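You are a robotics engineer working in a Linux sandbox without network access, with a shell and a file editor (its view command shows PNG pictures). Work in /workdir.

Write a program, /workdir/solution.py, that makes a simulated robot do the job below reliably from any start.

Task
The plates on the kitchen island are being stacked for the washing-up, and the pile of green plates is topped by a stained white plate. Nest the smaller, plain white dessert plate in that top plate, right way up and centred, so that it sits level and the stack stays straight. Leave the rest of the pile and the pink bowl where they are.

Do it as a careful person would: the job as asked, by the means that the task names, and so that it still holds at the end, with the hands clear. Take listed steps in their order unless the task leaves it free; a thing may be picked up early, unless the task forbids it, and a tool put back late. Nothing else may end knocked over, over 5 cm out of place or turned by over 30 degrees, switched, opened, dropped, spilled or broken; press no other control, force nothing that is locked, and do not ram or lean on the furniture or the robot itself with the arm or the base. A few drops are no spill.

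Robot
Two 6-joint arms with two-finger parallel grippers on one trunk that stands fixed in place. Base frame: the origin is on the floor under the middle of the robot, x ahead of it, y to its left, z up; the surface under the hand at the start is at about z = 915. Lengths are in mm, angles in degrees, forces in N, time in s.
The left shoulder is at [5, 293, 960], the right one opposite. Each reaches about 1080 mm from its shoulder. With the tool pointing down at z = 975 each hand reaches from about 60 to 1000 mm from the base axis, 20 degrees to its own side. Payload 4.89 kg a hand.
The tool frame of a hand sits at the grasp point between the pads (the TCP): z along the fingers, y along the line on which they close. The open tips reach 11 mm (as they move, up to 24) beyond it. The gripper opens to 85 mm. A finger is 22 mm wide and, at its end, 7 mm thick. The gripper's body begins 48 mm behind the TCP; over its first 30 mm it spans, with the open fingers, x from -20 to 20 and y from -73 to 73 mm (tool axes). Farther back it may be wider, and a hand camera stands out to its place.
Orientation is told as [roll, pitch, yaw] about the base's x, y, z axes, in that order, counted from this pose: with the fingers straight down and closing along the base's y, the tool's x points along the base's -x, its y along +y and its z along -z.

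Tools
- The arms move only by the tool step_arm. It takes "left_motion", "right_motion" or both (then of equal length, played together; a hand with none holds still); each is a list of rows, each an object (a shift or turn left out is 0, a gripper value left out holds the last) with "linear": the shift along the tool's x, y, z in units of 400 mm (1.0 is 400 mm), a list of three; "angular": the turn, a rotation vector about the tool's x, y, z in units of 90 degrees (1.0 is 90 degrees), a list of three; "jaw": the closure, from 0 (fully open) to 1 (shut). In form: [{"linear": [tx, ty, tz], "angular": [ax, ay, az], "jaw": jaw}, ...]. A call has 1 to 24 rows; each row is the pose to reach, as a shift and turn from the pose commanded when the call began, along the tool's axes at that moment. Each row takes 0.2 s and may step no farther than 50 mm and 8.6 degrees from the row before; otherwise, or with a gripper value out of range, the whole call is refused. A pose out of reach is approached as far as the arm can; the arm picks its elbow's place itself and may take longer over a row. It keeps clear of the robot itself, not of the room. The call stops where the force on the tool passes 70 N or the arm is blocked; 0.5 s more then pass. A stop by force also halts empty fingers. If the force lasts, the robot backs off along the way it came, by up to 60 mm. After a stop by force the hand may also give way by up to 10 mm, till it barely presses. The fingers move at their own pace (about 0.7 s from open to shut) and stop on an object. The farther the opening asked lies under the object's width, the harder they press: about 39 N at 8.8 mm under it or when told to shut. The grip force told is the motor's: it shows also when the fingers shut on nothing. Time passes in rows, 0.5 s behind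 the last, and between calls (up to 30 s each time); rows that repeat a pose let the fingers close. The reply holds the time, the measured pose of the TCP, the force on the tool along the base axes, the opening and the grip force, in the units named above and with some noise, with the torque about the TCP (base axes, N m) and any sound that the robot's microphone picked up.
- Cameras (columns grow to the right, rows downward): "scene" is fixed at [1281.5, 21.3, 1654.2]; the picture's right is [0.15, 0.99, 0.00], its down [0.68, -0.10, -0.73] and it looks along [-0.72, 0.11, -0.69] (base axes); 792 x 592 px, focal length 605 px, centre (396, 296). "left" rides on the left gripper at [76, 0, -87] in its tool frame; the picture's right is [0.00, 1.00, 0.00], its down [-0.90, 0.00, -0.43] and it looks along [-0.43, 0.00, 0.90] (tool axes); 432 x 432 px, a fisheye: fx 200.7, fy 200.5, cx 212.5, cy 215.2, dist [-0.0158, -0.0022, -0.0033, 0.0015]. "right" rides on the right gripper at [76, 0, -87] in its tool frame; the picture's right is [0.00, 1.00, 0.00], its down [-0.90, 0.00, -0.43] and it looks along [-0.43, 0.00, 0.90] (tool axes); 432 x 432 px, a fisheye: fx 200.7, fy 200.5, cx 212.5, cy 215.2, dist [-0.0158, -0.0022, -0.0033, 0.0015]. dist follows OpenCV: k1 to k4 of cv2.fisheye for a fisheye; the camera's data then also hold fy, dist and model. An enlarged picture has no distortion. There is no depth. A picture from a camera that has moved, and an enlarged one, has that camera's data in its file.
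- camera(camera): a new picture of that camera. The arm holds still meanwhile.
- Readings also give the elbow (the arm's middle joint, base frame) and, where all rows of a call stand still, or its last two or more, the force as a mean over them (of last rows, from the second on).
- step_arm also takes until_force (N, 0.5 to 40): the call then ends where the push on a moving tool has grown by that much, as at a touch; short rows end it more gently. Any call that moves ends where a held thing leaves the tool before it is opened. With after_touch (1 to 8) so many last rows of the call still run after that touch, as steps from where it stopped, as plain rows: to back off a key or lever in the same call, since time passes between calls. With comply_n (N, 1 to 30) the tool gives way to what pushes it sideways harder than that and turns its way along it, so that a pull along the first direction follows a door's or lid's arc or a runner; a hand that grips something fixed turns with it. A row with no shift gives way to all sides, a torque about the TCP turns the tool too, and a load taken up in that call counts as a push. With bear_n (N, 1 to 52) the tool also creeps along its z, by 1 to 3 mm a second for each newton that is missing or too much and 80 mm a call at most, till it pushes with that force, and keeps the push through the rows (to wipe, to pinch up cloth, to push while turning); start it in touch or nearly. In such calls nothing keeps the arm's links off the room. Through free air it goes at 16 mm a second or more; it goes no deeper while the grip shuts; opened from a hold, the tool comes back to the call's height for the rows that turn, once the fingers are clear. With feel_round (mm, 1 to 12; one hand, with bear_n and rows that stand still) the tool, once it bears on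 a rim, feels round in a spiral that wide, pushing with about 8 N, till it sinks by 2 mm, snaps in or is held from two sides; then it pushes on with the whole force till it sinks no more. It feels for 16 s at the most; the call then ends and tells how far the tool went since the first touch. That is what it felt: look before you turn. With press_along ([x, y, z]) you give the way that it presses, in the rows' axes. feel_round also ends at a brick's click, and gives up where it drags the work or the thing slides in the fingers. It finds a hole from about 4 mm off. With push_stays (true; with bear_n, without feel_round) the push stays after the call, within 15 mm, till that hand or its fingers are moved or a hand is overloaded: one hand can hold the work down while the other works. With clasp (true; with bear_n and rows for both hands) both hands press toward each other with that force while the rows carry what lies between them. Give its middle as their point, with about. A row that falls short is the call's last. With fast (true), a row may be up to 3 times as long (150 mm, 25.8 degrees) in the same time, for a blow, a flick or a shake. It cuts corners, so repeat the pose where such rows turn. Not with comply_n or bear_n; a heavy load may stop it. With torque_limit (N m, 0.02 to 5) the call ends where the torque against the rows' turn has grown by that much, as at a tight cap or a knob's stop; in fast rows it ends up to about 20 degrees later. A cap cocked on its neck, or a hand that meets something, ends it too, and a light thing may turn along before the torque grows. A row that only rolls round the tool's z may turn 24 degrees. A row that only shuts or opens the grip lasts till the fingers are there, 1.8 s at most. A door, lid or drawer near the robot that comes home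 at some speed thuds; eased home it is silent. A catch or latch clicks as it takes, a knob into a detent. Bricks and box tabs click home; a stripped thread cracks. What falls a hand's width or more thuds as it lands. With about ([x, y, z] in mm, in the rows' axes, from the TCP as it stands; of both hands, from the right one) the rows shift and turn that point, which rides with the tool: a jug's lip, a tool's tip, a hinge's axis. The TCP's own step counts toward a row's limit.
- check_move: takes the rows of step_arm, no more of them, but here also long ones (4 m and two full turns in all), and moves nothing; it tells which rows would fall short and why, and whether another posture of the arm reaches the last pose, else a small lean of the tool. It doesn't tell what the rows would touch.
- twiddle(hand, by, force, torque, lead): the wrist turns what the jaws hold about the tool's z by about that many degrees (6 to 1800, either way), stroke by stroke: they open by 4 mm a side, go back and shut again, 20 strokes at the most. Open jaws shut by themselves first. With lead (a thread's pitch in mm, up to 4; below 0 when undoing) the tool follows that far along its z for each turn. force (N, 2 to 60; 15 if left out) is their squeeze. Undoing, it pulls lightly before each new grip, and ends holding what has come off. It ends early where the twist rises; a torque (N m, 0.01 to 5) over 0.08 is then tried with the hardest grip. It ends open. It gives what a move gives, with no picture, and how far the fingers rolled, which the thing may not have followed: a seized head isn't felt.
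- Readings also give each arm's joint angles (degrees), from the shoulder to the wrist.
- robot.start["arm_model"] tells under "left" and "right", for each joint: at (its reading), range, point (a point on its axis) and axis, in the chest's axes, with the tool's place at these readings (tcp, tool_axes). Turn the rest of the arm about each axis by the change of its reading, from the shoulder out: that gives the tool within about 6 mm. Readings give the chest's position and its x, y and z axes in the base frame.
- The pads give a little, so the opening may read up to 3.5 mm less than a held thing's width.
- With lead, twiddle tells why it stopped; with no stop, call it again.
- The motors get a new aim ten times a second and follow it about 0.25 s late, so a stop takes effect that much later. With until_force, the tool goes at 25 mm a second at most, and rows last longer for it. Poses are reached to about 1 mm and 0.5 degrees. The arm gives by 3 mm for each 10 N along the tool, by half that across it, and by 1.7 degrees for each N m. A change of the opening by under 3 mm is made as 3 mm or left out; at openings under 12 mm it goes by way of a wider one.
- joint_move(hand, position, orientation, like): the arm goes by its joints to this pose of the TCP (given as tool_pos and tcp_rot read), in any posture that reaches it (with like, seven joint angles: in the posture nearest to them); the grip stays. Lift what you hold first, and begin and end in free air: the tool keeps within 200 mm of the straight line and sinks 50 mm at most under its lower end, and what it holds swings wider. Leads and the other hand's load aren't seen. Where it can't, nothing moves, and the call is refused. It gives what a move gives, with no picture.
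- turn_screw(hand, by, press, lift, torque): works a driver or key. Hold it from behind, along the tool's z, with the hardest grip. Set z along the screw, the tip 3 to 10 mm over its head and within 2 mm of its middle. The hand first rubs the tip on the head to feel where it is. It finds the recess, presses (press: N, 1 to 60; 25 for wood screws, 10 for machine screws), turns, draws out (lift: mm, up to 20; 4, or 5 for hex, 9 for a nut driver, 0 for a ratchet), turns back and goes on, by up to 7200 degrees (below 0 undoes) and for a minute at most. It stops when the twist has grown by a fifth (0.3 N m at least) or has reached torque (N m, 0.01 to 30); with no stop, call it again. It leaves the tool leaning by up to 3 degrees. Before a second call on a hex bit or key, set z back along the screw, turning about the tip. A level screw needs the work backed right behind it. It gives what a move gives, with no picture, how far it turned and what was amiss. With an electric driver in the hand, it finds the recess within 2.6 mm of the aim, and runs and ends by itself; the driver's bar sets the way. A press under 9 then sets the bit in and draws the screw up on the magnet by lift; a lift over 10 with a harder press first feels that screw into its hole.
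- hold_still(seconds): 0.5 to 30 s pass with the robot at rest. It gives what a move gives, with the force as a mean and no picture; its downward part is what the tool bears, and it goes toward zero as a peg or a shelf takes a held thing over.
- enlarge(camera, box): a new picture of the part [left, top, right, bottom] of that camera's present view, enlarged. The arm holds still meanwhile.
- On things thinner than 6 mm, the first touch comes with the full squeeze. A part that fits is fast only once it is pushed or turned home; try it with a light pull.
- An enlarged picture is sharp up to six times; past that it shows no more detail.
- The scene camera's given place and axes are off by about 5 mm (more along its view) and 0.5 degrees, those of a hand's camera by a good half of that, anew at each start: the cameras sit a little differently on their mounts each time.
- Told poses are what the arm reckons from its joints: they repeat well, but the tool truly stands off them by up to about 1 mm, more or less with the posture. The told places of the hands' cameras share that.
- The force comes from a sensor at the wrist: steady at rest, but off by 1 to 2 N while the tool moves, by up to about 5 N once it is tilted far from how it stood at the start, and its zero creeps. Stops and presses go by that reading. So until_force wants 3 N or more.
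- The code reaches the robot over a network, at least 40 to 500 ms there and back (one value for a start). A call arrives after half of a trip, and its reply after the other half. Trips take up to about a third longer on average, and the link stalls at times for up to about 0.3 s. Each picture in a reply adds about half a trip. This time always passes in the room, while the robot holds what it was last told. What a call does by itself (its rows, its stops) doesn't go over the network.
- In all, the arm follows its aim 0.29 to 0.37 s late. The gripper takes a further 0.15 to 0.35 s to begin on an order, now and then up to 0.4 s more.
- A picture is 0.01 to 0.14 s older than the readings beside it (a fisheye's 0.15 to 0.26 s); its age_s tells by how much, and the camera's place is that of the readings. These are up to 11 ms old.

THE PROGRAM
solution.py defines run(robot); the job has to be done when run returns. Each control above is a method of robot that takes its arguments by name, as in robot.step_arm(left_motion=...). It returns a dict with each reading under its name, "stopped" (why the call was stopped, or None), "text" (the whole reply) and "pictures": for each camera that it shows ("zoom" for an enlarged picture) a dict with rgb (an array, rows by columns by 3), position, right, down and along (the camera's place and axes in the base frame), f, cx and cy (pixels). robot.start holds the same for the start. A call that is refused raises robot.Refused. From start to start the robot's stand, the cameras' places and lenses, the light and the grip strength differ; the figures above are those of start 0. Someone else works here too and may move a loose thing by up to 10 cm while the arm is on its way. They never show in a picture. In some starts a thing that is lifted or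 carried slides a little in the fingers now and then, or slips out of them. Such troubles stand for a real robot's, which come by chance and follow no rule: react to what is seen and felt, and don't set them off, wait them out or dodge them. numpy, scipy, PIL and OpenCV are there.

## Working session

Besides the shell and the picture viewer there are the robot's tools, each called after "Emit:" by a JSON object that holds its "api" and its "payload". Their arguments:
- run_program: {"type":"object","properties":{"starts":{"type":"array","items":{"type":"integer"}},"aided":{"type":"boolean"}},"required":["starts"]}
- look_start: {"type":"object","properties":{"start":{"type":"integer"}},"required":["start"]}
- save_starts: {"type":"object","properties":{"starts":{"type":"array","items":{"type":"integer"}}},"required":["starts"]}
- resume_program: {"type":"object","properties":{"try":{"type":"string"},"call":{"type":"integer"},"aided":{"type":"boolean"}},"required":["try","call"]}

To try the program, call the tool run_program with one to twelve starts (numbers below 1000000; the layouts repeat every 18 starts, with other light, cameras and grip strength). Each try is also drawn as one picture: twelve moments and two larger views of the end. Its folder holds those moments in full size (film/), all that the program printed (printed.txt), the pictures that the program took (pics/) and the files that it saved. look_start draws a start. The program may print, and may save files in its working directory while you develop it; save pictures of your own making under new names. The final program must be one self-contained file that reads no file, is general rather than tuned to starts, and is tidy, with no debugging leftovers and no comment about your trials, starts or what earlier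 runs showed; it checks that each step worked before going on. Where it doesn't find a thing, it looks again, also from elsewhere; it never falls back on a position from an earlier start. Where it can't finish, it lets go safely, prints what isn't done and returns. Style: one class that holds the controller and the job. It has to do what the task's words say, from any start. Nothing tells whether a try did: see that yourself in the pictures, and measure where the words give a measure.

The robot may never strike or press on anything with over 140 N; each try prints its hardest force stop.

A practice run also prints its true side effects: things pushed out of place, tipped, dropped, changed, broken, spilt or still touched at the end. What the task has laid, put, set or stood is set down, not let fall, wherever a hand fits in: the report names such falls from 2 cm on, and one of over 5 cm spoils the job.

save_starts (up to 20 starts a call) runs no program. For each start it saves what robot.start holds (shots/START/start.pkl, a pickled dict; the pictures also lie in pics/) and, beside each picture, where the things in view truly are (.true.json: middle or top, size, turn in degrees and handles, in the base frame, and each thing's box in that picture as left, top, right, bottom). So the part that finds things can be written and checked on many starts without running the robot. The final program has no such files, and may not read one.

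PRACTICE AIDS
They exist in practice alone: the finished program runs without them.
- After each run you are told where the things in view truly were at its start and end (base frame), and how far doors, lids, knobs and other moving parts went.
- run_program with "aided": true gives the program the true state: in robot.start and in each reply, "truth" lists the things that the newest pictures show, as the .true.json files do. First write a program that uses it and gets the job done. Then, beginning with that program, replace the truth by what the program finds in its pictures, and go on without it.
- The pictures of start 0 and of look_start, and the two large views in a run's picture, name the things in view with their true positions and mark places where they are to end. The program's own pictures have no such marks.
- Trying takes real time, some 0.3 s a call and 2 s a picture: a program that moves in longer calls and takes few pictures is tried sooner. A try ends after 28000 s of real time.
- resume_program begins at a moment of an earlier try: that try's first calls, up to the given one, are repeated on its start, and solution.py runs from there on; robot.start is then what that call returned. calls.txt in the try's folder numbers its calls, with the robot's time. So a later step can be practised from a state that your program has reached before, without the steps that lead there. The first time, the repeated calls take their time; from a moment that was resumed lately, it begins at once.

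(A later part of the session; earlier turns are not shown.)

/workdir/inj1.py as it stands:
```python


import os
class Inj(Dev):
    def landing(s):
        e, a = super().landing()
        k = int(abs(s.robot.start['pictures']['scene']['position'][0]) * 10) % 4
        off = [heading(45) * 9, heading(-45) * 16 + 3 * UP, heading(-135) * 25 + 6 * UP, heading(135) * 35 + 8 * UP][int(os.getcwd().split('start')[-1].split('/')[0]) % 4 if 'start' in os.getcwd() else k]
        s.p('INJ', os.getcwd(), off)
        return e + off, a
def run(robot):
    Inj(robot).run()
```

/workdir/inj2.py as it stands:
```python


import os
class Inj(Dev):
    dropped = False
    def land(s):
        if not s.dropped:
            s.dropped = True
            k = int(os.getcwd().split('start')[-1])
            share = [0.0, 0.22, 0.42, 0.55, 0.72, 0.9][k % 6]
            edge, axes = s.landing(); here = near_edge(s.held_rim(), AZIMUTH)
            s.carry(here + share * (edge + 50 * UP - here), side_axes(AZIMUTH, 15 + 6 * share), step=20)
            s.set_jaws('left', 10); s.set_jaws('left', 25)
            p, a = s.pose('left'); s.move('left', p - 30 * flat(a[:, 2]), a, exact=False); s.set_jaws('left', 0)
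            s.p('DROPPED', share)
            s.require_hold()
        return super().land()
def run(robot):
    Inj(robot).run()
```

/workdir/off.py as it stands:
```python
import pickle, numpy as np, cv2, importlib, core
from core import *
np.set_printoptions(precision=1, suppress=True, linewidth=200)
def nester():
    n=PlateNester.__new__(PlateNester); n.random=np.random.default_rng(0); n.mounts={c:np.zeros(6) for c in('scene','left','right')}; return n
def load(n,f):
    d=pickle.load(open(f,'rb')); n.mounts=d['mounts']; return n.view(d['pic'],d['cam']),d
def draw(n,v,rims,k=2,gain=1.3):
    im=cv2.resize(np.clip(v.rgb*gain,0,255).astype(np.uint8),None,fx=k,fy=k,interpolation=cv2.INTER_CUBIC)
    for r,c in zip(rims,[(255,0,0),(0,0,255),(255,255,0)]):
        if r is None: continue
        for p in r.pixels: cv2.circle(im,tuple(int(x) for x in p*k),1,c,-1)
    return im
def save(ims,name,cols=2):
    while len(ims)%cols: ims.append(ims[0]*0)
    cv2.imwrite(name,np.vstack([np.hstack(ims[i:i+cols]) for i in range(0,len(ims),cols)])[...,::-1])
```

```bash
cd /workdir && wc -l core.py dev.py inj1.py inj2.py off.py && cat core.py
```

```text
  677 core.py
   53 dev.py
   12 inj1.py
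   19 inj2.py
   16 off.py
  777 total
"""Nest the dessert plate in the stained top plate of the pile.

The left hand takes the plate from the side, one finger over its rim and one
under it, while the right hand's camera watches. Plates are found and followed
as circles in space, fitted to their rims in the pictures. Units: mm, degrees, N.
"""
from itertools import product
from types import SimpleNamespace

import cv2
import numpy as np
from scipy import fft, ndimage
from scipy.optimize import least_squares
from scipy.spatial.transform import Rotation

UP = np.array([0.0, 0.0, 1.0])
COUNTER_Z = 915.0

# The crockery.
PLATE = SimpleNamespace(name="dessert plate", radius=84.6, heights=(10, 100), lean=3.0, stained=False)
PILE = SimpleNamespace(name="pile", radius=97.6, heights=(15, 75), lean=0.1, stained=True)
FOOT_RADIUS = 50.0
RIM_SLOPE, RIM_THICKNESS, PLATE_DEPTH = 15.0, 4.8, 17.0
SEAT_HEIGHT = 5.0                   # of a nested plate's rim over the pile's rim
BOWL_RADIUS = 75.0
STAIN_REDNESS, PINK_REDNESS = 0.035, 0.07
RIM_SAMPLES = 144

# The robot.
TOOL_DOWN = np.diag([-1.0, 1.0, -1.0])
FINGERTIP = 23.5                    # beyond the TCP, with the jaws nearly shut
HAND_PROFILE = ((0, 8, 9, 36, 42, 50, 88, 200), (8.7, 8.7, 15.5, 15.5, 23, 35, 62, 62))
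CAMERA_BOX = list(product((50, 100), (25,), (-115, -75)))  # its lower corners in a side grip
JAW_TRAVEL, AJAR, RELEASE = 85.0, 18.7, 14.0
SIDE_POSTURE = [0, 35, 0, 80, 10, -80, -95]
RIGHT_ARM_ROOT = np.array([60.0, -420.0, 0.0])

# The moves.
AZIMUTH = -45.0                     # the way the left hand points
FULL_DEPTH, FIRM_DEPTH, LEAST_DEPTH = 22.0, 15.0, 10.0  # of the fingers on the rim
CARRY_Z, CLEAR_Z, WATCH_Z = COUNTER_Z + 103, COUNTER_Z + 150, COUNTER_Z + 290
LANDING_TILT = 6.5                  # leaves room for the lower finger
LANDING_LEAD = 3.5                  # the leaving finger draws the plate back by about this much
CENTRED, LEVEL = 3.5, 2.0
ATTEMPTS = 8
LOOKOUTS = ((850, 100), (700, -50), (950, -150), (950, 300))  # spread over the counter within reach
# Azimuth, pitch, roll, distance from the plate's middle, height over the counter.
CALIBRATION_VIEWS = ((-40, 24, -90, 195, 180), (-5, 28, 0, 135, 180),
                     (-62, 22, 0, 135, 170), (-45, 15, 0, 120, 142))


def unit(vector):
    return vector / np.linalg.norm(vector, axis=-1, keepdims=True)


def flat(vector):
    return vector * [1.0, 1.0, 0.0]


def heading(azimuth):
    return np.array([np.cos(np.radians(azimuth)), np.sin(np.radians(azimuth)), 0.0])


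def turn(axis, degrees):
    return Rotation.from_rotvec(np.multiply(axis, np.radians(degrees))).as_matrix()


def side_axes(azimuth, pitch, normal=UP):
    """Tool axes for a side grip that dips by pitch under the plane with this normal."""
    x = unit(np.cross(heading(azimuth), normal))
    z = turn(x, -pitch) @ np.cross(normal, x)
    return np.column_stack([x, np.cross(z, x), z])


def circle(centre, radius, normal=UP):
    return SimpleNamespace(centre=np.array(centre, float), radius=radius, normal=unit(np.array(normal, float)))


def adjusted(rim, change):
    """The rim shifted by change[:3] and tipped by change[3:5], in mm at its edge."""
    return circle(rim.centre + change[:3], rim.radius, rim.normal + np.r_[change[3:5], 0] / rim.radius)


def outline(rim, count=RIM_SAMPLES, scale=1.0):
    angle = np.linspace(0, 2 * np.pi, count, endpoint=False)[:, None]
    first = unit(np.cross([0.0, 1.0, 0.0], rim.normal))
    return rim.centre + scale * rim.radius * (np.cos(angle) * first + np.sin(angle) * np.cross(rim.normal, first))


def tilt(rim):
    return np.degrees(np.arccos(min(1.0, rim.normal[2])))


def apart(rim, other):
    return np.linalg.norm(flat(rim.centre - other.centre))


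def near_edge(rim, azimuth):
    """The point of the dessert plate's edge that a hand pointing along azimuth meets."""
    return rim.centre - PLATE.radius * side_axes(azimuth, 0, rim.normal)[:, 2]


class PlateNester:
    """Controls the arms and cameras and does the job. A step that fails raises RuntimeError."""

    def __init__(self, robot):
        self.robot = robot
        self.reading = robot.start
        self.random = np.random.default_rng(0)
        self.mounts = {camera: np.zeros(6) for camera in ("scene", "left", "right")}
        self.lenses = {hand: self.lens(hand) for hand in ("left", "right")}
        self.plate = self.pile = self.bowl = None
        self.sideways = False  # whether the left arm is in its posture for side grips
        self.grip = None   # how the left hand last reached for the plate
        self.held = None   # the held plate's rim, in the left tool's frame

    # ---------------------------------------------------------------- the job

    def run(self):
        for _ in range(ATTEMPTS):
            try:
                self.plate = self.locate(PLATE, self.plate)
                self.locate_pile()
                if apart(self.plate, self.pile) > 0.7 * PILE.radius:
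                    self.calibrate()
                    self.pick_up()
                    self.set_in_pile()
                self.centre_in_pile()
                return
            except (RuntimeError, self.robot.Refused) as trouble:
                print(f"Setback: {trouble}.")
                self.let_go()
        print("Not done: the dessert plate is not known to sit centred and level in the top plate.")

    def calibrate(self):
        """Find the plate from several sides, and with it how the hands' cameras sit on their mounts."""
        self.watch(self.plate.centre)
        sightings = []
        for azimuth, pitch, roll, distance, height in CALIBRATION_VIEWS:
            axes = side_axes(azimuth, pitch) @ turn(UP, roll)
            position = flat(self.plate.centre - distance * heading(azimuth)) + (COUNTER_Z + height) * UP
            position -= 35 * flat(axes[:, 0]) * (roll == 0)
            if not self.sideways:
                self.swing("left", position, axes, SIDE_POSTURE)
                self.sideways = True
            self.move("left", position, axes, opening=AJAR, hold=2, exact=False)
            rim = self.best_fit(self.close_up("left", self.plate, 22), [self.plate], 18, 1.5)
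            if rim is None:
                raise RuntimeError("the left camera does not see the plate")
            sightings.append(rim)
        watched = self.confirm_unmoved()
        self.mounts["left"], self.plate = self.reconcile(sightings, watched.normal)
        self.mounts["right"][:3] += (self.plate.centre - watched.centre) @ watched.view.axes
        if tilt(self.plate) < 3 and self.plate.centre[2] > COUNTER_Z + 55 and apart(self.plate, self.pile) > 140:
            self.bowl = circle(self.plate.centre - 5.5 * UP, BOWL_RADIUS)

    def pick_up(self):
        """Get a deep hold of the rim and lift the plate level."""
        self.grip = grip = self.plan_grip([AZIMUTH + side for side in (0, 15, -15, 30, -30, 45)])
        before = grip.position - (grip.depth + 15) * grip.axes[:, 2]
        self.move("left", flat(before) + CLEAR_Z * UP, grip.axes, opening=AJAR)
        self.move("left", before, grip.axes, step=20)
        self.confirm_unmoved()
        self.pinch()
        if grip.depth < FIRM_DEPTH:
            self.draw_out()
            self.grip = grip = self.plan_grip([grip.azimuth])
            if grip.depth < FIRM_DEPTH:
                raise RuntimeError("the rim is not free enough for a firm hold")
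            self.pinch()
        edge = self.slide_free()
        self.carry(flat(edge) + CARRY_Z * UP, side_axes(grip.azimuth, RIM_SLOPE), step=4, degrees=2)
        if self.check_hold(self.close_up("right", self.held_rim(), 35)) < LEAST_DEPTH:
            raise RuntimeError("the plate has slid too far out of the fingers")

    def plan_grip(self, azimuths):
        """The deepest, flattest hold that keeps the hand off the counter, the bowl and the pile."""
        best = None
        depths = (FULL_DEPTH, 19, 16, 10, 8)
        for azimuth, pitch, depth, rise in product(azimuths, range(15, 41, 5), depths, (3.0, 5.5)):
            cost = -depth + 0.15 * abs(azimuth - AZIMUTH) + 0.15 * pitch + 0.2 * rise
            if (best and cost >= best.cost) or (depth < FIRM_DEPTH and pitch > RIM_SLOPE):
                continue
            axes = side_axes(azimuth, pitch, self.plate.normal)
            edge = near_edge(self.plate, azimuth)
            position = edge + axes @ [0, -rise, depth - FINGERTIP]
            if -0.8 < axes[2, 2] < -0.1 and self.hand_is_clear(position, axes):
                best = SimpleNamespace(azimuth=azimuth, depth=depth, edge=edge, position=position,
                                       axes=axes, normal=self.plate.normal, cost=cost)
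        if best is None:
            raise RuntimeError("there is no room for a finger under the plate's rim")
        return best

    def hand_is_clear(self, position, axes):
        behind = np.r_[0:50:2, 50:200:10]
        shut = np.interp(behind, *HAND_PROFILE)
        underside = np.r_[np.c_[shut + (AJAR - RIM_THICKNESS) / 2, FINGERTIP - behind],
                          [[AJAR / 2, FINGERTIP], [RIM_THICKNESS / 2, FINGERTIP]]]
        points = position + np.vstack([*(np.insert(underside, 0, x, 1) for x in (-11, 0, 11)), *CAMERA_BOX]) @ axes.T
        floor = np.full(len(points), COUNTER_Z)
        for rim, slope in ((self.pile, 0.2), (self.bowl, 0.0)):
            if rim:
                inward = rim.radius + 0.5 - np.linalg.norm(flat(points - rim.centre), axis=1)
                floor = np.maximum(floor, np.where(inward > 0, rim.centre[2] - slope * inward, 0))
        return (points[:, 2] - floor).min() > 1.5

    def pinch(self):
        """Slide the fingers over the rim and shut them."""
        self.move("left", self.grip.position, self.grip.axes, step=5, until_force=12)
        self.confirm_unmoved()
        self.set_jaws("left", 0)
        self.note_hold(self.plate)
        self.require_hold()

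    def draw_out(self):
        """Pull the plate part way over the bowl's brim and rest it there, to free more of its rim."""
        if not self.bowl or apart(self.plate, self.bowl) > 30:
            raise RuntimeError("the rim is not free enough for a firm hold")
        azimuth, depth = self.grip.azimuth, self.grip.depth
        for out, up, pitch in ((5, 28.5, 22), (26, 32.5, 27), (26, 31, 27)):
            axes = side_axes(azimuth, pitch)
            edge = self.bowl.centre - (PLATE.radius + out) * heading(azimuth) + up * UP
            self.move("left", edge + (depth - FINGERTIP) * axes[:, 2], axes, step=4)
            self.require_hold()
        self.set_jaws("left", AJAR)
        self.held = None
        normal = -side_axes(azimuth, pitch - RIM_SLOPE)[:, 1]
        expected = circle(edge + PLATE.radius * side_axes(azimuth, 0, normal)[:, 2], PLATE.radius, normal)
        self.plate = self.follow(expected, 12, 6)

    def slide_free(self):
        """Draw the plate back if lifting it would catch the brim of the bowl or the pile; give its near edge."""
        beside = [rim for rim in (self.bowl, self.pile) if rim and apart(self.plate, rim) > rim.radius + 30]
        for distance in range(0, 121, 10):
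            shift = -distance * heading(self.grip.azimuth)
            points = outline(self.plate) + shift
            if not any(((np.linalg.norm(flat(points - rim.centre), axis=1) < rim.radius + 7)
                        & (points[:, 2] < rim.centre[2] - 3)).any() for rim in beside):
                break
        if distance:
            self.grip.edge = self.grip.edge + shift
            self.carry(self.grip.edge + 3 * UP, self.grip.axes, step=4, touch=10)
        return self.grip.edge

    def set_in_pile(self):
        """Carry the plate to the pile, land it there and slide the finger out."""
        lifted, lifted_axes = near_edge(self.held_rim(), self.grip.azimuth), self.pose("left")[1]
        for _ in range(3):
            self.locate_pile()
            if self.land():
                self.release()
                self.plate = circle(self.pile.centre + SEAT_HEIGHT * UP, PLATE.radius)
                return
            edge, axes = self.landing()
            self.carry(flat(edge) + CARRY_Z * UP, axes, step=8)
            self.carry(lifted, lifted_axes, step=20)
        raise RuntimeError("the pile does not stay where it was seen")

    def land(self):
        """Lower the plate into the pile by sight; give up, with False, if the pile has moved."""
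        for height in (50, 12, 0, 0, 0):
            edge, axes = self.landing()
            if height > 12:
                self.carry(edge + height * UP, axes, step=20)
            else:
                self.carry(edge + height * UP, axes, step=5, degrees=2, touch=10)
            between = circle((self.plate.centre + self.pile.centre) / 2, PILE.radius)
            view = self.close_up("right", between, 12 + np.linalg.norm(self.plate.centre - between.centre))
            self.check_hold(view)
            pile = self.pile_under_plate(view)
            if pile is None or np.linalg.norm(pile.centre - self.pile.centre) > 3:
                return False
            miss = (near_edge(self.plate, AZIMUTH) - self.landing()[0]) * [1, 1, 0.6]
            if np.linalg.norm(miss) < 2:
                return True
        if np.linalg.norm(miss) > 7:
            raise RuntimeError("the plate did not come down into the top plate")
        return True

    def landing(self):
        """Where the held edge and the tool are when the plate's far side has just landed in the pile."""
        lean = np.radians(LANDING_TILT)
        edge = self.pile.centre + (LANDING_LEAD - PLATE.radius * np.cos(lean)) * heading(AZIMUTH)
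        edge += (SEAT_HEIGHT + (PLATE.radius + FOOT_RADIUS) * np.sin(lean)) * UP
        grip_pitch = np.degrees(np.arctan2(-self.held.normal[2], -self.held.normal[1]))
        return edge, side_axes(AZIMUTH, np.clip(grip_pitch + LANDING_TILT, 12, 25))

    def pile_under_plate(self, view):
        """The pile, from the part of its rim that the plate leaves in sight."""
        return self.best_fit(view, [self.pile], np.array([5, 5, 0.2]), PILE.lean, self.plate)

    def centre_in_pile(self):
        """Check the nest, and slide the plate to the middle with a fingertip while it is off."""
        for tries_left in range(4, -1, -1):
            self.watch(self.pile.centre)
            view = self.close_up("right", self.pile, 20 + np.linalg.norm(self.plate.centre - self.pile.centre))
            self.plate = plate = self.best_fit(view, [self.plate], 10, 5)
            pile = plate and self.pile_under_plate(view)
            if not pile:
                raise RuntimeError("the plate is not seen in the pile")
            offset = plate.centre - pile.centre - SEAT_HEIGHT * UP
            distance = np.linalg.norm(flat(offset))
            if distance < CENTRED and tilt(plate) < LEVEL and abs(offset[2]) < 4:
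                print(f"Done: the plate is nested {distance:.1f} mm off centre, tilted {tilt(plate):.1f} degrees.")
< truncated lines 312-429 >
...bot.step_arm(**{f"{hand}_motion": [{"jaw": 1 - opening / JAW_TRAVEL}] * 3})

    def watch(self, place):
        """Put the right hand's camera where it sees this place, clear of its own fingers."""
        reach = flat(place - RIGHT_ARM_ROOT)
        ahead, standoff = unit(reach), max(170, np.linalg.norm(reach) - 680)
        lean = np.arctan2(standoff, WATCH_Z - place[2]) - np.radians(13)
        y, z = np.cross(UP, ahead), np.sin(lean) * ahead - np.cos(lean) * UP
        axes = np.column_stack([np.cross(y, z), y, z])
        position = flat(place - standoff * ahead) + WATCH_Z * UP - axes @ self.lenses["right"].position
        if np.linalg.norm(position - self.pose("right")[0]) > 20:
            self.move("right", position, axes, hold=2, exact=False)

    # ---------------------------------------------------------------- looking

    def locate_pile(self):
        pile = self.locate(PILE, self.pile, self.plate)
        if self.pile and pile.seen < 0.8:  # part of a rim tells its height poorly
            pile.centre[2] = self.pile.centre[2]
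        self.pile = pile

    def locate(self, kind, last, cover=None):
        """Find a plate with the right hand's camera, which stays on it; cover may hide part of it."""
        for lead in self.leads(kind, last, cover):
            self.watch(lead.centre)
            rim = self.best_fit(self.close_up("right", lead, 25), [lead], 20, kind.lean, cover)
            if rim and self.is_kind(rim, kind, cover):
                return rim
        raise RuntimeError(f"the {kind.name} is not to be found")

    def leads(self, kind, last, cover):
        """Places worth a close look: the last sighting, then what ever more views of the counter show."""
        if last:
            yield last
            yield from self.find("right", kind, cover)
        yield from self.find("scene", kind, cover)
        for x, y in LOOKOUTS:
            self.watch(np.array([x, y, COUNTER_Z]))
            yield from self.find("right", kind, cover)

    def follow(self, expected, slack, lean):
        rim = self.best_fit(self.close_up("right", expected, slack + 8), [expected], slack, lean)
        if rim is None:
            raise RuntimeError("the plate is not where it was expected")
        return rim

    def confirm_unmoved(self):
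        rim = self.follow(self.plate, 12, 3)
        if np.linalg.norm(rim.centre - self.plate.centre) > 3:
            self.plate = rim
            raise RuntimeError("the plate has moved")
        return rim

    def view(self, picture, camera):
        return SimpleNamespace(
            rgb=picture["rgb"], grey=picture["rgb"].astype(np.float32).mean(2), mount=self.mounts[camera].copy(),
            position=np.array(picture["position"], float),
            axes=np.column_stack([picture["right"], picture["down"], picture["along"]]),
            focal=np.array([picture["f"], picture.get("fy", picture["f"])]),
            middle=np.array([picture["cx"], picture["cy"]]),
            fisheye=picture["dist"] if picture.get("model") == "fisheye" else None)

    def lens(self, hand):
        """A hand's camera in its tool frame."""
        view = self.view(self.robot.start["pictures"][hand], hand)
        position, axes = self.pose(hand)
        view.position, view.axes = (view.position - position) @ axes, axes.T @ view.axes
        return view

    def close_up(self, hand, rim, margin):
        """An enlarged picture of a rim and this much around it."""
        position, axes = self.pose(hand)
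        lens = self.lenses[hand]
        around = outline(rim, scale=1 + margin / rim.radius)
        pixels = self.project(lens, (np.vstack([around + 10 * UP, around - 10 * UP]) - position) @ axes)
        size = np.array(lens.grey.shape[::-1])
        first = np.clip(pixels.min(0), 0, size - 40)
        last = np.clip(pixels.max(0), first + 40, size)
        reply = self.robot.enlarge(camera=hand, box=[int(value) for value in (*first, *last)])
        return self.view(reply["pictures"]["zoom"], hand)

    # --------------------------------------------------- rims in the pictures

    @staticmethod
    def project(view, points, mount=None):
        """Pixels of points; mount is the camera's shift and turn from its told pose."""
        mount = view.mount if mount is None else mount
        local = ((points - view.position) @ view.axes - mount[:3]) @ turn(mount[3:], 1)
        if view.fisheye is None:
            scale = 1 / np.maximum(local[..., 2], 1e-3)
        else:
            aside = np.maximum(np.hypot(local[..., 0], local[..., 1]), 1e-9)
            angle = np.arctan2(aside, local[..., 2])
            scale = angle * np.polyval([*view.fisheye[::-1], 1], np.minimum(angle, 1.2) ** 2) / aside
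        return view.middle + view.focal * local[..., :2] * scale[..., None]

    @staticmethod
    def in_picture(view, pixels, margin=2):
        return ((pixels > margin) & (pixels < np.array(view.grey.shape[::-1]) - 1 - margin)).all(-1)

    @staticmethod
    def sample(image, pixels):
        pixels = (np.clip(pixels, -1e4, 1e4) - 0.5).astype(np.float32)
        return cv2.remap(image, pixels[..., 0], pixels[..., 1], cv2.INTER_LINEAR, borderMode=cv2.BORDER_REPLICATE)

    def find(self, camera, kind, cover):
        """Search a new picture for a plate of this kind; yield the best level one, then the best of any lean."""
        view = self.view(self.robot.camera(camera=camera)["pictures"][camera], camera)
        low, high = COUNTER_Z + np.array(kind.heights)
        seeds = self.round_things(view, kind.radius, low, high)
        leaning = [UP + 0.3 * heading(azimuth) for azimuth in range(0, 360, 45)]
        for normals, lean in (([UP], 0.5), ([UP, *leaning], 3 * kind.lean)):
            fits = [self.fit(view, circle(seed, kind.radius, normal), 18, lean, cover)
                    for seed, normal in product(seeds, normals)]
            fits = [rim for rim in fits if rim and low < rim.centre[2] < high and self.is_kind(rim, kind, cover)]
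            if fits:
                yield max(fits, key=lambda rim: rim.support)

    def round_things(self, view, radius, low, high, cell=2.0):
        """Middles of level circles of this radius between two heights, by a Hough vote on edge directions."""
        level, eye = (low + high) / 2, view.position
        xs, ys = np.arange(300, 1300, cell), np.arange(-550, 650, cell)
        grid = np.stack([*np.meshgrid(xs, ys), np.full((len(ys), len(xs)), level)], -1)
        pixels = self.project(view, grid)
        valid = self.in_picture(view, pixels, 4)
        if not valid.any():
            return []
        from_above = self.sample(ndimage.gaussian_filter(view.grey, 0.5), pixels)
        dx, dy = (ndimage.gaussian_filter(from_above, 0.7, order=order) for order in ((0, 1), (1, 0)))
        field = ndimage.gaussian_filter((dx + 1j * dy) ** 2, 0.8)
        field = valid * field / (np.abs(field) + max(1.0, 4 * np.median(np.abs(field[valid]))))
        spectrum = fft.fft2(field.astype(np.complex64))
        offset = cell * (fft.fftfreq(len(xs), 1 / len(xs)) + 1j * fft.fftfreq(len(ys), 1 / len(ys))[:, None])
        distance, radial = np.abs(offset), np.exp(-2j * np.angle(offset)).astype(np.complex64)
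        smallest, largest = radius * (eye[2] - level) / (eye[2] - np.array([low, high]))
        radii = np.arange(smallest, largest + cell, cell)
        rings = (np.maximum(0, 1 - np.abs(distance - r) / (1.2 * cell)).astype(np.float32) for r in radii)
        votes = np.array([fft.ifft2(spectrum * fft.fft2(ring * radial / ring.sum())).real for ring in rings])
        best, middles = votes.max(0), []
        while len(middles) < 6 and best.max() > 0.12:
            row, column = np.unravel_index(best.argmax(), best.shape)
            middles.append(eye + (grid[row, column] - eye) * radius / radii[votes[:, row, column].argmax()])
            best[max(0, row - 6):row + 7, max(0, column - 6):column + 7] = 0
        return middles

    def is_kind(self, rim, kind, cover):
        """Tell the crockery apart by colour: the bowl has a pink brim, the pile a reddish stain unless covered."""
        smooth = ndimage.gaussian_filter(rim.view.rgb.astype(np.float32), (1, 1, 0)) + 1

        def redness(scales, drop):
            lowered = circle(rim.centre - drop * rim.normal, rim.radius, rim.normal)
            pixels = np.stack([self.project(rim.view, outline(lowered, 72, scale)) for scale in scales])
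            rgb = self.sample(smooth, pixels)
            return (rgb[..., 0] - rgb[..., 1]) / rgb.mean(-1)

        white = np.median(redness((0.8, 0.86, 0.92), 3))
        pink = np.median(redness((1.0,), 0)) > white + PINK_REDNESS
        stained = np.percentile(redness(np.linspace(0.05, 0.42, 8), PLATE_DEPTH), 80) > white + STAIN_REDNESS
        return not pink and (stained == kind.stained or self.covered(rim.view, rim, cover).mean() > 0.2)

    def best_fit(self, view, guesses, slack, lean, cover=None):
        fits = [self.fit(view, guess, slack, lean, cover) for guess in guesses]
        return max(filter(None, fits), key=lambda rim: rim.support, default=None)

    def fit(self, view, guess, slack, lean, cover=None):
        """The rim within slack (mm) and lean (degrees) of a guess, or None if too little of it shows."""
        limits = np.r_[slack * np.ones(3), [np.radians(lean) * guess.radius] * 2]
        prior = np.diag(4 / limits ** 2)
        rim, total = guess, np.zeros(5)
        for stage in range(4):
            pixels = self.project(view, outline(rim))
            motion = np.stack([self.project(view, outline(adjusted(rim, d))) - pixels for d in np.eye(5)], -1)
            per_mm = np.median(np.linalg.norm(motion[..., :3], axis=(1, 2))) / np.sqrt(2)
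            reach = min(80, np.ceil((per_mm * np.hypot(*limits[::3]) + 2, per_mm * limits[0] / 3 + 4, 4, 4)[stage]))
            seen = self.in_picture(view, pixels) & ~self.covered(view, rim, cover)
            index, across, offset, paired = self.edges(view, rim, reach, seen)
            if len(index) < 20:
                return None
            tolerance = (1.5 + 0.04 * reach, 1.2, 0.9, 0.9)[stage] + 0.8 * per_mm * ~paired
            slopes = np.einsum("nk,nkp->np", across, motion[index])
            change = np.zeros(5)
            if stage < 2:
                picks = self.random.integers(len(index), size=(2000, 5))
                stiffness = slopes[picks].transpose(0, 2, 1) @ slopes[picks] + prior / 4
                pull = np.einsum("tnp,tn->tp", slopes[picks], offset[picks]) - prior @ total / 4
                trials = np.linalg.solve(stiffness, pull[..., None])[..., 0]
                trials = np.vstack([trials[(np.abs(trials + total) < 1.2 * limits).all(1)], change])
                change = trials[np.maximum(0, 1 - ((trials @ slopes.T - offset) / tolerance) ** 2).sum(1).argmax()]
            for _ in range(8):
                weight = (np.maximum(0, 1 - ((slopes @ change - offset) / (1.5 * tolerance)) ** 2) / tolerance) ** 2
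                change = np.linalg.solve(slopes.T @ (slopes * weight[:, None]) + prior,
                                         slopes.T @ (weight * offset) - prior @ total)
            rim, total = adjusted(rim, change), total + change
        good = np.abs(slopes @ change - offset) < tolerance
        rim.support, rim.seen = len(set(index[good])) / RIM_SAMPLES, seen.mean()
        rim.view, rim.index, rim.across, rim.tolerance = view, index[good], across[good], tolerance[good]
        rim.pixels = pixels[rim.index] + offset[good, None] * rim.across
        return rim if rim.support > max(0.2, 0.56 * rim.seen) else None

    @staticmethod
    def covered(view, rim, cover):
        """Which samples of a rim lie behind another plate, or next to its edge."""
        if cover is None:
            return np.zeros(RIM_SAMPLES, bool)
        eye = view.position + view.axes @ view.mount[:3]
        rays = outline(rim) - eye
        hits = eye + rays * ((cover.centre - eye) @ cover.normal / (rays @ cover.normal))[:, None]
        return np.linalg.norm(hits - cover.centre, axis=1) < cover.radius + 11

    def edges(self, view, rim, reach, seen):
        """Where an even surface ends, on rays across the outline: sample, direction, offset, paired.

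        A rim shows as a thin light or dark band. Where both its edges show (paired), the offset is their middle.
        """
        pixels = self.project(view, outline(rim, RIM_SAMPLES * 5))
        across = unit(np.roll(pixels, -1, 0) - np.roll(pixels, 1, 0))[:, ::-1] * [1, -1]
        across *= np.sign(np.sum((pixels - pixels.mean(0)) * across))
        steps = np.arange(-reach - 8, reach + 7, 0.5)
        rays = pixels[:, None] + steps[:, None] * across[:, None]
        strip = ndimage.uniform_filter1d(self.sample(view.grey, rays), 5, axis=0, mode="wrap")[::5]
        slope = 2 * ndimage.gaussian_filter1d(strip, 1.4, axis=1, order=1)
        noise = max(0.7, 2.8 * np.median(np.abs(np.diff(slope, axis=0))))
        size = np.abs(slope)
        before, after = np.roll(size, 1, 1), np.roll(size, -1, 1)
        peaks = size * ((size > noise) & (size >= before) & (size > after))
        place = steps + 0.25 * (before - after) / np.minimum(before - 2 * size + after, -1e-6)
        inner = np.max([np.roll(peaks, k, 1) for k in range(1, 13)], axis=0)
        outer = np.max([np.roll(peaks, -k, 1) for k in range(1, 8)], axis=0)
        first = (inner < 0.35 * peaks) & (peaks >= 0.35 * outer) & (np.abs(steps) <= reach)
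        index, step = np.nonzero(first & seen[:, None] & self.in_picture(view, rays[::5]))
        following = index[:, None], step[:, None] + np.arange(11)
        opposite = peaks[following] * (slope[following] * slope[index, step, None] < 0)
        paired = opposite.max(1) > 0.25 * peaks[index, step]
        offset = (place[index, step] + place[index, step + paired * opposite.argmax(1)]) / 2
        return index, across[::5][index], offset, paired

    def reconcile(self, sightings, normal):
        """The camera mount and the one rim that explain all sightings, given some play in the arm's poses."""
        start = circle(sightings[-1].centre, PLATE.radius, normal)
        spread = np.r_[[3.0] * 3, [0.35] * 3, [20.0] * 3, [1.0] * 2, [0.3] * 3 * len(sightings)]

        def pixel_errors(values):
            points = outline(adjusted(start, values[6:11]))
            return np.concatenate([
                np.sum((self.project(rim.view, points[rim.index] + play, values[:6]) - rim.pixels) * rim.across, 1)
                / rim.tolerance
                for rim, play in zip(sightings, values[11:].reshape(-1, 3))])

        values = least_squares(lambda v: np.r_[pixel_errors(v) / 1.5, v / spread], np.zeros(len(spread))).x
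        if np.std(pixel_errors(values)) > 0.7 or np.abs(values[11:]).max() > 2:
            raise RuntimeError("the views of the plate do not agree")
        return values[:6], adjusted(start, values[6:11])


def run(robot):
    PlateNester(robot).run()
```

```bash
cd /workdir && cat dev.py inj2.py inj1.py off.py; ls runs | tail -30
```

```text
import pickle, functools
np.set_printoptions(precision=1, suppress=True, linewidth=200)
class Dev(PlateNester):
    def __init__(s, robot):
        s.log = open('log.txt', 'w'); s.truth = {}; s.n = 0
        outer = s
        class R:
            start = robot.start; Refused = robot.Refused
            def __getattr__(_, name):
                def call(**k):
                    r = getattr(robot, name)(**k)
                    outer.note(r)
                    if name in ('step_arm', 'joint_move'):
                        h = 'left' if ('left_motion' in k or k.get('hand') == 'left') else 'right'
                        outer.p(f" {name[:4]} t{r['time']} {h[0]} {r[h+'_tool_pos']} {r[h+'_tcp_rot']} F{r[h+'_contact_force']} w{r[h+'_grip_width']} {r['stopped'] or ''}")
                    elif name in ('enlarge', 'camera'):
                        outer.n += 1
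                        pickle.dump(dict(pic=list(r['pictures'].values())[0], truth=dict(outer.truth), mounts={a: b.copy() for a, b in outer.mounts.items()}, cam=k['camera']), open(f'p{outer.n:02d}.pkl', 'wb'))
                    return r
                return call
        s.note(robot.start)
        super().__init__(R())
    def p(s, *a): print(*a, file=s.log, flush=True)
    def note(s, r):
        t = r.get('truth')
        if t:
            for x in (t['things'] if isinstance(t, dict) else t): s.truth[(x['name'], 'top' in x)] = x
    def tr(s, rim):
        k = ('snack plate', False) if rim.radius < 90 else ('lunch plate', True)
        if k not in s.truth: return ''
        t = s.truth[k]
        c = np.array(t['centre']) + rim.normal * 10 if rim.radius < 90 else np.array(t['top']) + [0, 0, 16]
        return f"err{rim.centre - c} ttilt{t.get('tilt')}"
    def best_fit(s, view, guesses, slack, lean, cover=None):
        r = super().best_fit(view, guesses, slack, lean, cover)
        s.p(f'FIT p{s.n:02d} r{guesses[0].radius}', 'none' if r is None else f'{r.centre} d{r.centre-guesses[0].centre} tilt{tilt(r):.1f} sup{r.support:.2f}/{r.seen:.2f} {s.tr(r)}')
        return r
    def find(s, cam, kind, cover):
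        for r in super().find(cam, kind, cover):
            s.p(f'FIND p{s.n:02d} {cam}', kind.name, f'{r.centre} tilt{tilt(r):.1f} sup{r.support:.2f}/{r.seen:.2f} {s.tr(r)}'); yield r
        s.p('FIND end', cam)
    def reconcile(s, a, b):
        m, r = super().reconcile(a, b); s.p('RECON', m, r.centre, f'tilt{tilt(r):.1f}', s.tr(r)); return m, r
    def plan_grip(s, a):
        g = super().plan_grip(a); s.p('GRIP', g.azimuth, g.depth, f'pitch{np.degrees(np.arcsin(-g.axes[2,2])):.1f} cost{g.cost:.1f}'); return g
    def let_go(s):
        import sys; s.p('SETBACK', sys.exc_info()[1], [(s.truth[k]['centre'], s.truth[k]['tilt']) for k in (('snack plate',False),('lunch plate',False),('cereal bowl',False)) if k in s.truth]); super().let_go()
    def check_hold(s, v):
        d = super().check_hold(v); s.p(f'HOLD depth {d:.1f} pitch {np.degrees(np.arctan2(-s.held.normal[2], -s.held.normal[1])):.1f}', s.held.centre); return d
def run(robot):
    Dev(robot).run()


import os
class Inj(Dev):
    dropped = False
    def land(s):
        if not s.dropped:
            s.dropped = True
            k = int(os.getcwd().split('start')[-1])
            share = [0.0, 0.22, 0.42, 0.55, 0.72, 0.9][k % 6]
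            edge, axes = s.landing(); here = near_edge(s.held_rim(), AZIMUTH)
            s.carry(here + share * (edge + 50 * UP - here), side_axes(AZIMUTH, 15 + 6 * share), step=20)
            s.set_jaws('left', 10); s.set_jaws('left', 25)
            p, a = s.pose('left'); s.move('left', p - 30 * flat(a[:, 2]), a, exact=False); s.set_jaws('left', 0)
            s.p('DROPPED', share)
            s.require_hold()
        return super().land()
def run(robot):
    Inj(robot).run()


import os
class Inj(Dev):
    def landing(s):
        e, a = super().landing()
        k = int(abs(s.robot.start['pictures']['scene']['position'][0]) * 10) % 4
        off = [heading(45) * 9, heading(-45) * 16 + 3 * UP, heading(-135) * 25 + 6 * UP, heading(135) * 35 + 8 * UP][int(os.getcwd().split('start')[-1].split('/')[0]) % 4 if 'start' in os.getcwd() else k]
        s.p('INJ', os.getcwd(), off)
        return e + off, a
def run(robot):
    Inj(robot).run()
import pickle, numpy as np, cv2, importlib, core
from core import *
np.set_printoptions(precision=1, suppress=True, linewidth=200)
def nester():
    n=PlateNester.__new__(PlateNester); n.random=np.random.default_rng(0); n.mounts={c:np.zeros(6) for c in('scene','left','right')}; return n
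def load(n,f):
    d=pickle.load(open(f,'rb')); n.mounts=d['mounts']; return n.view(d['pic'],d['cam']),d
def draw(n,v,rims,k=2,gain=1.3):
    im=cv2.resize(np.clip(v.rgb*gain,0,255).astype(np.uint8),None,fx=k,fy=k,interpolation=cv2.INTER_CUBIC)
    for r,c in zip(rims,[(255,0,0),(0,0,255),(255,255,0)]):
        if r is None: continue
        for p in r.pixels: cv2.circle(im,tuple(int(x) for x in p*k),1,c,-1)
    return im
def save(ims,name,cols=2):
    while len(ims)%cols: ims.append(ims[0]*0)
    cv2.imwrite(name,np.vstack([np.hstack(ims[i:i+cols]) for i in range(0,len(ims),cols)])[...,::-1])
008_start9
009_start1
010_start1
010_start11
010_start14
010_start15
010_start2
011_start0
011_start1
012_start11
012_start15
012_start16
012_start17
012_start2
012_start9
013_start4
013_start5
013_start6
013_start7
014_start0
014_start1
014_start2
014_start3
014_start4
014_start5
015_start1
015_start2
015_start3
015_start4
015_start5
```

```bash
cd /workdir && sed -n 305,435p core.py
```

```text
                return
            if tries_left:
                self.drag(-flat(offset))
        raise RuntimeError(f"the plate stays {distance:.1f} mm off centre, tilted {tilt(plate):.1f} degrees")

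    def drag(self, shift):
        """Slide the plate with the right hand's fingertips, set on the side of its well that is to lead."""
        y = unit(flat(self.pose("right")[1][:, 1]))
        axes = np.column_stack([np.cross(UP, y), y, -UP])
        normal = self.plate.normal
        leading = unit(shift - normal * (shift @ normal))
        touch = self.plate.centre + (FOOT_RADIUS - 8) * leading - (PLATE_DEPTH - 5) * normal + FINGERTIP * UP
        self.move("right", flat(touch) + CLEAR_Z * UP, axes, opening=0)
        self.move("right", touch + 12 * UP, axes)
        self.move("right", touch - 8 * UP, axes, step=2, exact=False, until_force=3)
        self.move("right", self.pose("right")[0] + shift, axes, step=2.5, hold=2, exact=False, bear_n=5)
        self.move("right", flat(self.pose("right")[0]) + CLEAR_Z * UP, axes, exact=False)
        self.set_jaws("right", JAW_TRAVEL)
        self.plate = circle(self.plate.centre + shift, PLATE.radius, normal)

    def let_go(self):
        """Lay a plate that is still held back where it came from, and take the hand away."""
        try:
            if self.is_holding() and self.grip.depth >= FIRM_DEPTH:
                axes = side_axes(self.grip.azimuth, RIM_SLOPE)
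                edge = near_edge(self.held_rim(), self.grip.azimuth)
                self.carry(flat(edge) + max(CARRY_Z, edge[2]) * UP, axes, step=8)
                self.carry(flat(self.grip.edge) + CARRY_Z * UP, axes, step=20)
                self.carry(self.grip.edge + 2 * UP, self.grip.axes, step=4, degrees=2, touch=10)
        except (RuntimeError, self.robot.Refused) as trouble:
            print(f"Setback while laying the plate down: {trouble}.")
        if self.pose("left")[0][2] < CLEAR_Z - 15:
            self.release()

    def release(self):
        """Open a little, draw the lower finger out from under the rim and rise clear."""
        position, axes = self.pose("left")
        back = -unit(flat(axes[:, 2]))
        if RIM_THICKNESS / 2 < self.reading["left_grip_width"] < RELEASE:
            self.move("left", position + 3 * UP, axes, opening=RELEASE, hold=4, exact=False)
        self.held = None
        self.move("left", position + 6 * UP + 35 * back, axes, step=2.5, exact=False)
        self.move("left", flat(position + 80 * back) + CLEAR_Z * UP, axes, exact=False)

    # ------------------------------------------------------ holding the plate

    def is_holding(self):
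        return self.held is not None and RIM_THICKNESS / 2 < self.reading["left_grip_width"] < 13

    def require_hold(self):
        if not self.is_holding():
            raise RuntimeError("the plate is not in the fingers")

    def note_hold(self, rim):
        position, axes = self.pose("left")
        self.held = circle((rim.centre - position) @ axes, rim.radius, rim.normal @ axes)

    def held_rim(self):
        position, axes = self.pose("left")
        return circle(position + axes @ self.held.centre, PLATE.radius, axes @ self.held.normal)

    def check_hold(self, view):
        """Measure the plate, which may have slid or sagged in the fingers; give the depth of the hold."""
        position, axes = self.pose("left")
        expected = self.held_rim()
        tip = position + FINGERTIP * axes[:, 2]
        sags = [turn(axes[:, 0], -sag) for sag in (0, 7, 14, 21, -7, -14)]
        guesses = [circle(tip + sag @ (expected.centre - tip), PLATE.radius, sag @ expected.normal) for sag in sags]
        rim = self.best_fit(view, guesses, 12, 5)
        if rim is None:
            raise RuntimeError("the held plate is not to be seen")
        self.plate = rim
        self.note_hold(rim)
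        return PLATE.radius - np.linalg.norm(np.cross(tip - rim.centre, rim.normal))

    def carry(self, edge, axes, step, degrees=5, touch=None):
        """Turn the tool to these axes and bring the held plate's near edge to this point."""
        rim = circle(axes @ self.held.centre, PLATE.radius, axes @ self.held.normal)
        azimuth = np.degrees(np.arctan2(axes[1, 2], axes[0, 2]))
        options = {"until_force": touch, "exact": False} if touch else {}
        try:
            self.move("left", edge - near_edge(rim, azimuth), axes, step=step, degrees=degrees, hold=2, **options)
        finally:
            self.plate = self.held_rim()
            self.require_hold()

    # ----------------------------------------------------------------- moving

    def pose(self, hand):
        turned = Rotation.from_euler("xyz", self.reading[f"{hand}_tcp_rot"], degrees=True)
        return np.array(self.reading[f"{hand}_tool_pos"], float), turned.as_matrix() @ TOOL_DOWN

    def move(self, hand, position, axes, opening=None, step=35, degrees=7, hold=0, exact=True, **options):
        """Go straight to a pose in rows of this size; with exact, not arriving is a failure."""
        while True:
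            start, start_axes = self.pose(hand)
            shift = (position - start) @ start_axes
            rotation = Rotation.from_matrix(start_axes.T @ axes).as_rotvec(degrees=True)
            count = int(max(np.linalg.norm(shift) / step, np.linalg.norm(rotation) / degrees)) + 1
            jaw = {} if opening is None else {"jaw": 1 - opening / JAW_TRAVEL}
            rows = [{"linear": (shift * k / count / 400).tolist(), "angular": (rotation * k / count / 90).tolist(), **jaw}
                    for k in range(1, min(count, 24 - hold) + 1)]
            last_call = len(rows) == count
            self.reading = self.robot.step_arm(**{f"{hand}_motion": rows + rows[-1:] * hold * last_call}, **options)
            reached, reached_axes = self.pose(hand)
            stuck = np.linalg.norm(reached - start) < step and np.allclose(reached_axes, start_axes, atol=0.02)
            if last_call or stuck or self.reading["stopped"]:
                break
        if exact and (np.linalg.norm(reached - position) > 4 or not np.allclose(reached_axes, axes, atol=0.06)):
            raise RuntimeError(f"the {hand} hand did not arrive ({self.reading['stopped'] or 'out of reach'})")

    def swing(self, hand, position, axes, posture):
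        orientation = Rotation.from_matrix(axes @ TOOL_DOWN).as_euler("xyz", degrees=True)
        self.reading = self.robot.joint_move(hand=hand, position=position.tolist(),
                                             orientation=orientation.tolist(), like=posture)

    def set_jaws(self, hand, opening):
        self.reading = self.robot.step_arm(**{f"{hand}_motion": [{"jaw": 1 - opening / JAW_TRAVEL}] * 3})

    def watch(self, place):
        """Put the right hand's camera where it sees this place, clear of its own fingers."""
        reach = flat(place - RIGHT_ARM_ROOT)
        ahead, standoff = unit(reach), max(170, np.linalg.norm(reach) - 680)
        lean = np.arctan2(standoff, WATCH_Z - place[2]) - np.radians(13)
        y, z = np.cross(UP, ahead), np.sin(lean) * ahead - np.cos(lean) * UP
        axes = np.column_stack([np.cross(y, z), y, z])
        position = flat(place - standoff * ahead) + WATCH_Z * UP - axes @ self.lenses["right"].position
        if np.linalg.norm(position - self.pose("right")[0]) > 20:
            self.move("right", position, axes, hold=2, exact=False)

    # ---------------------------------------------------------------- looking
```

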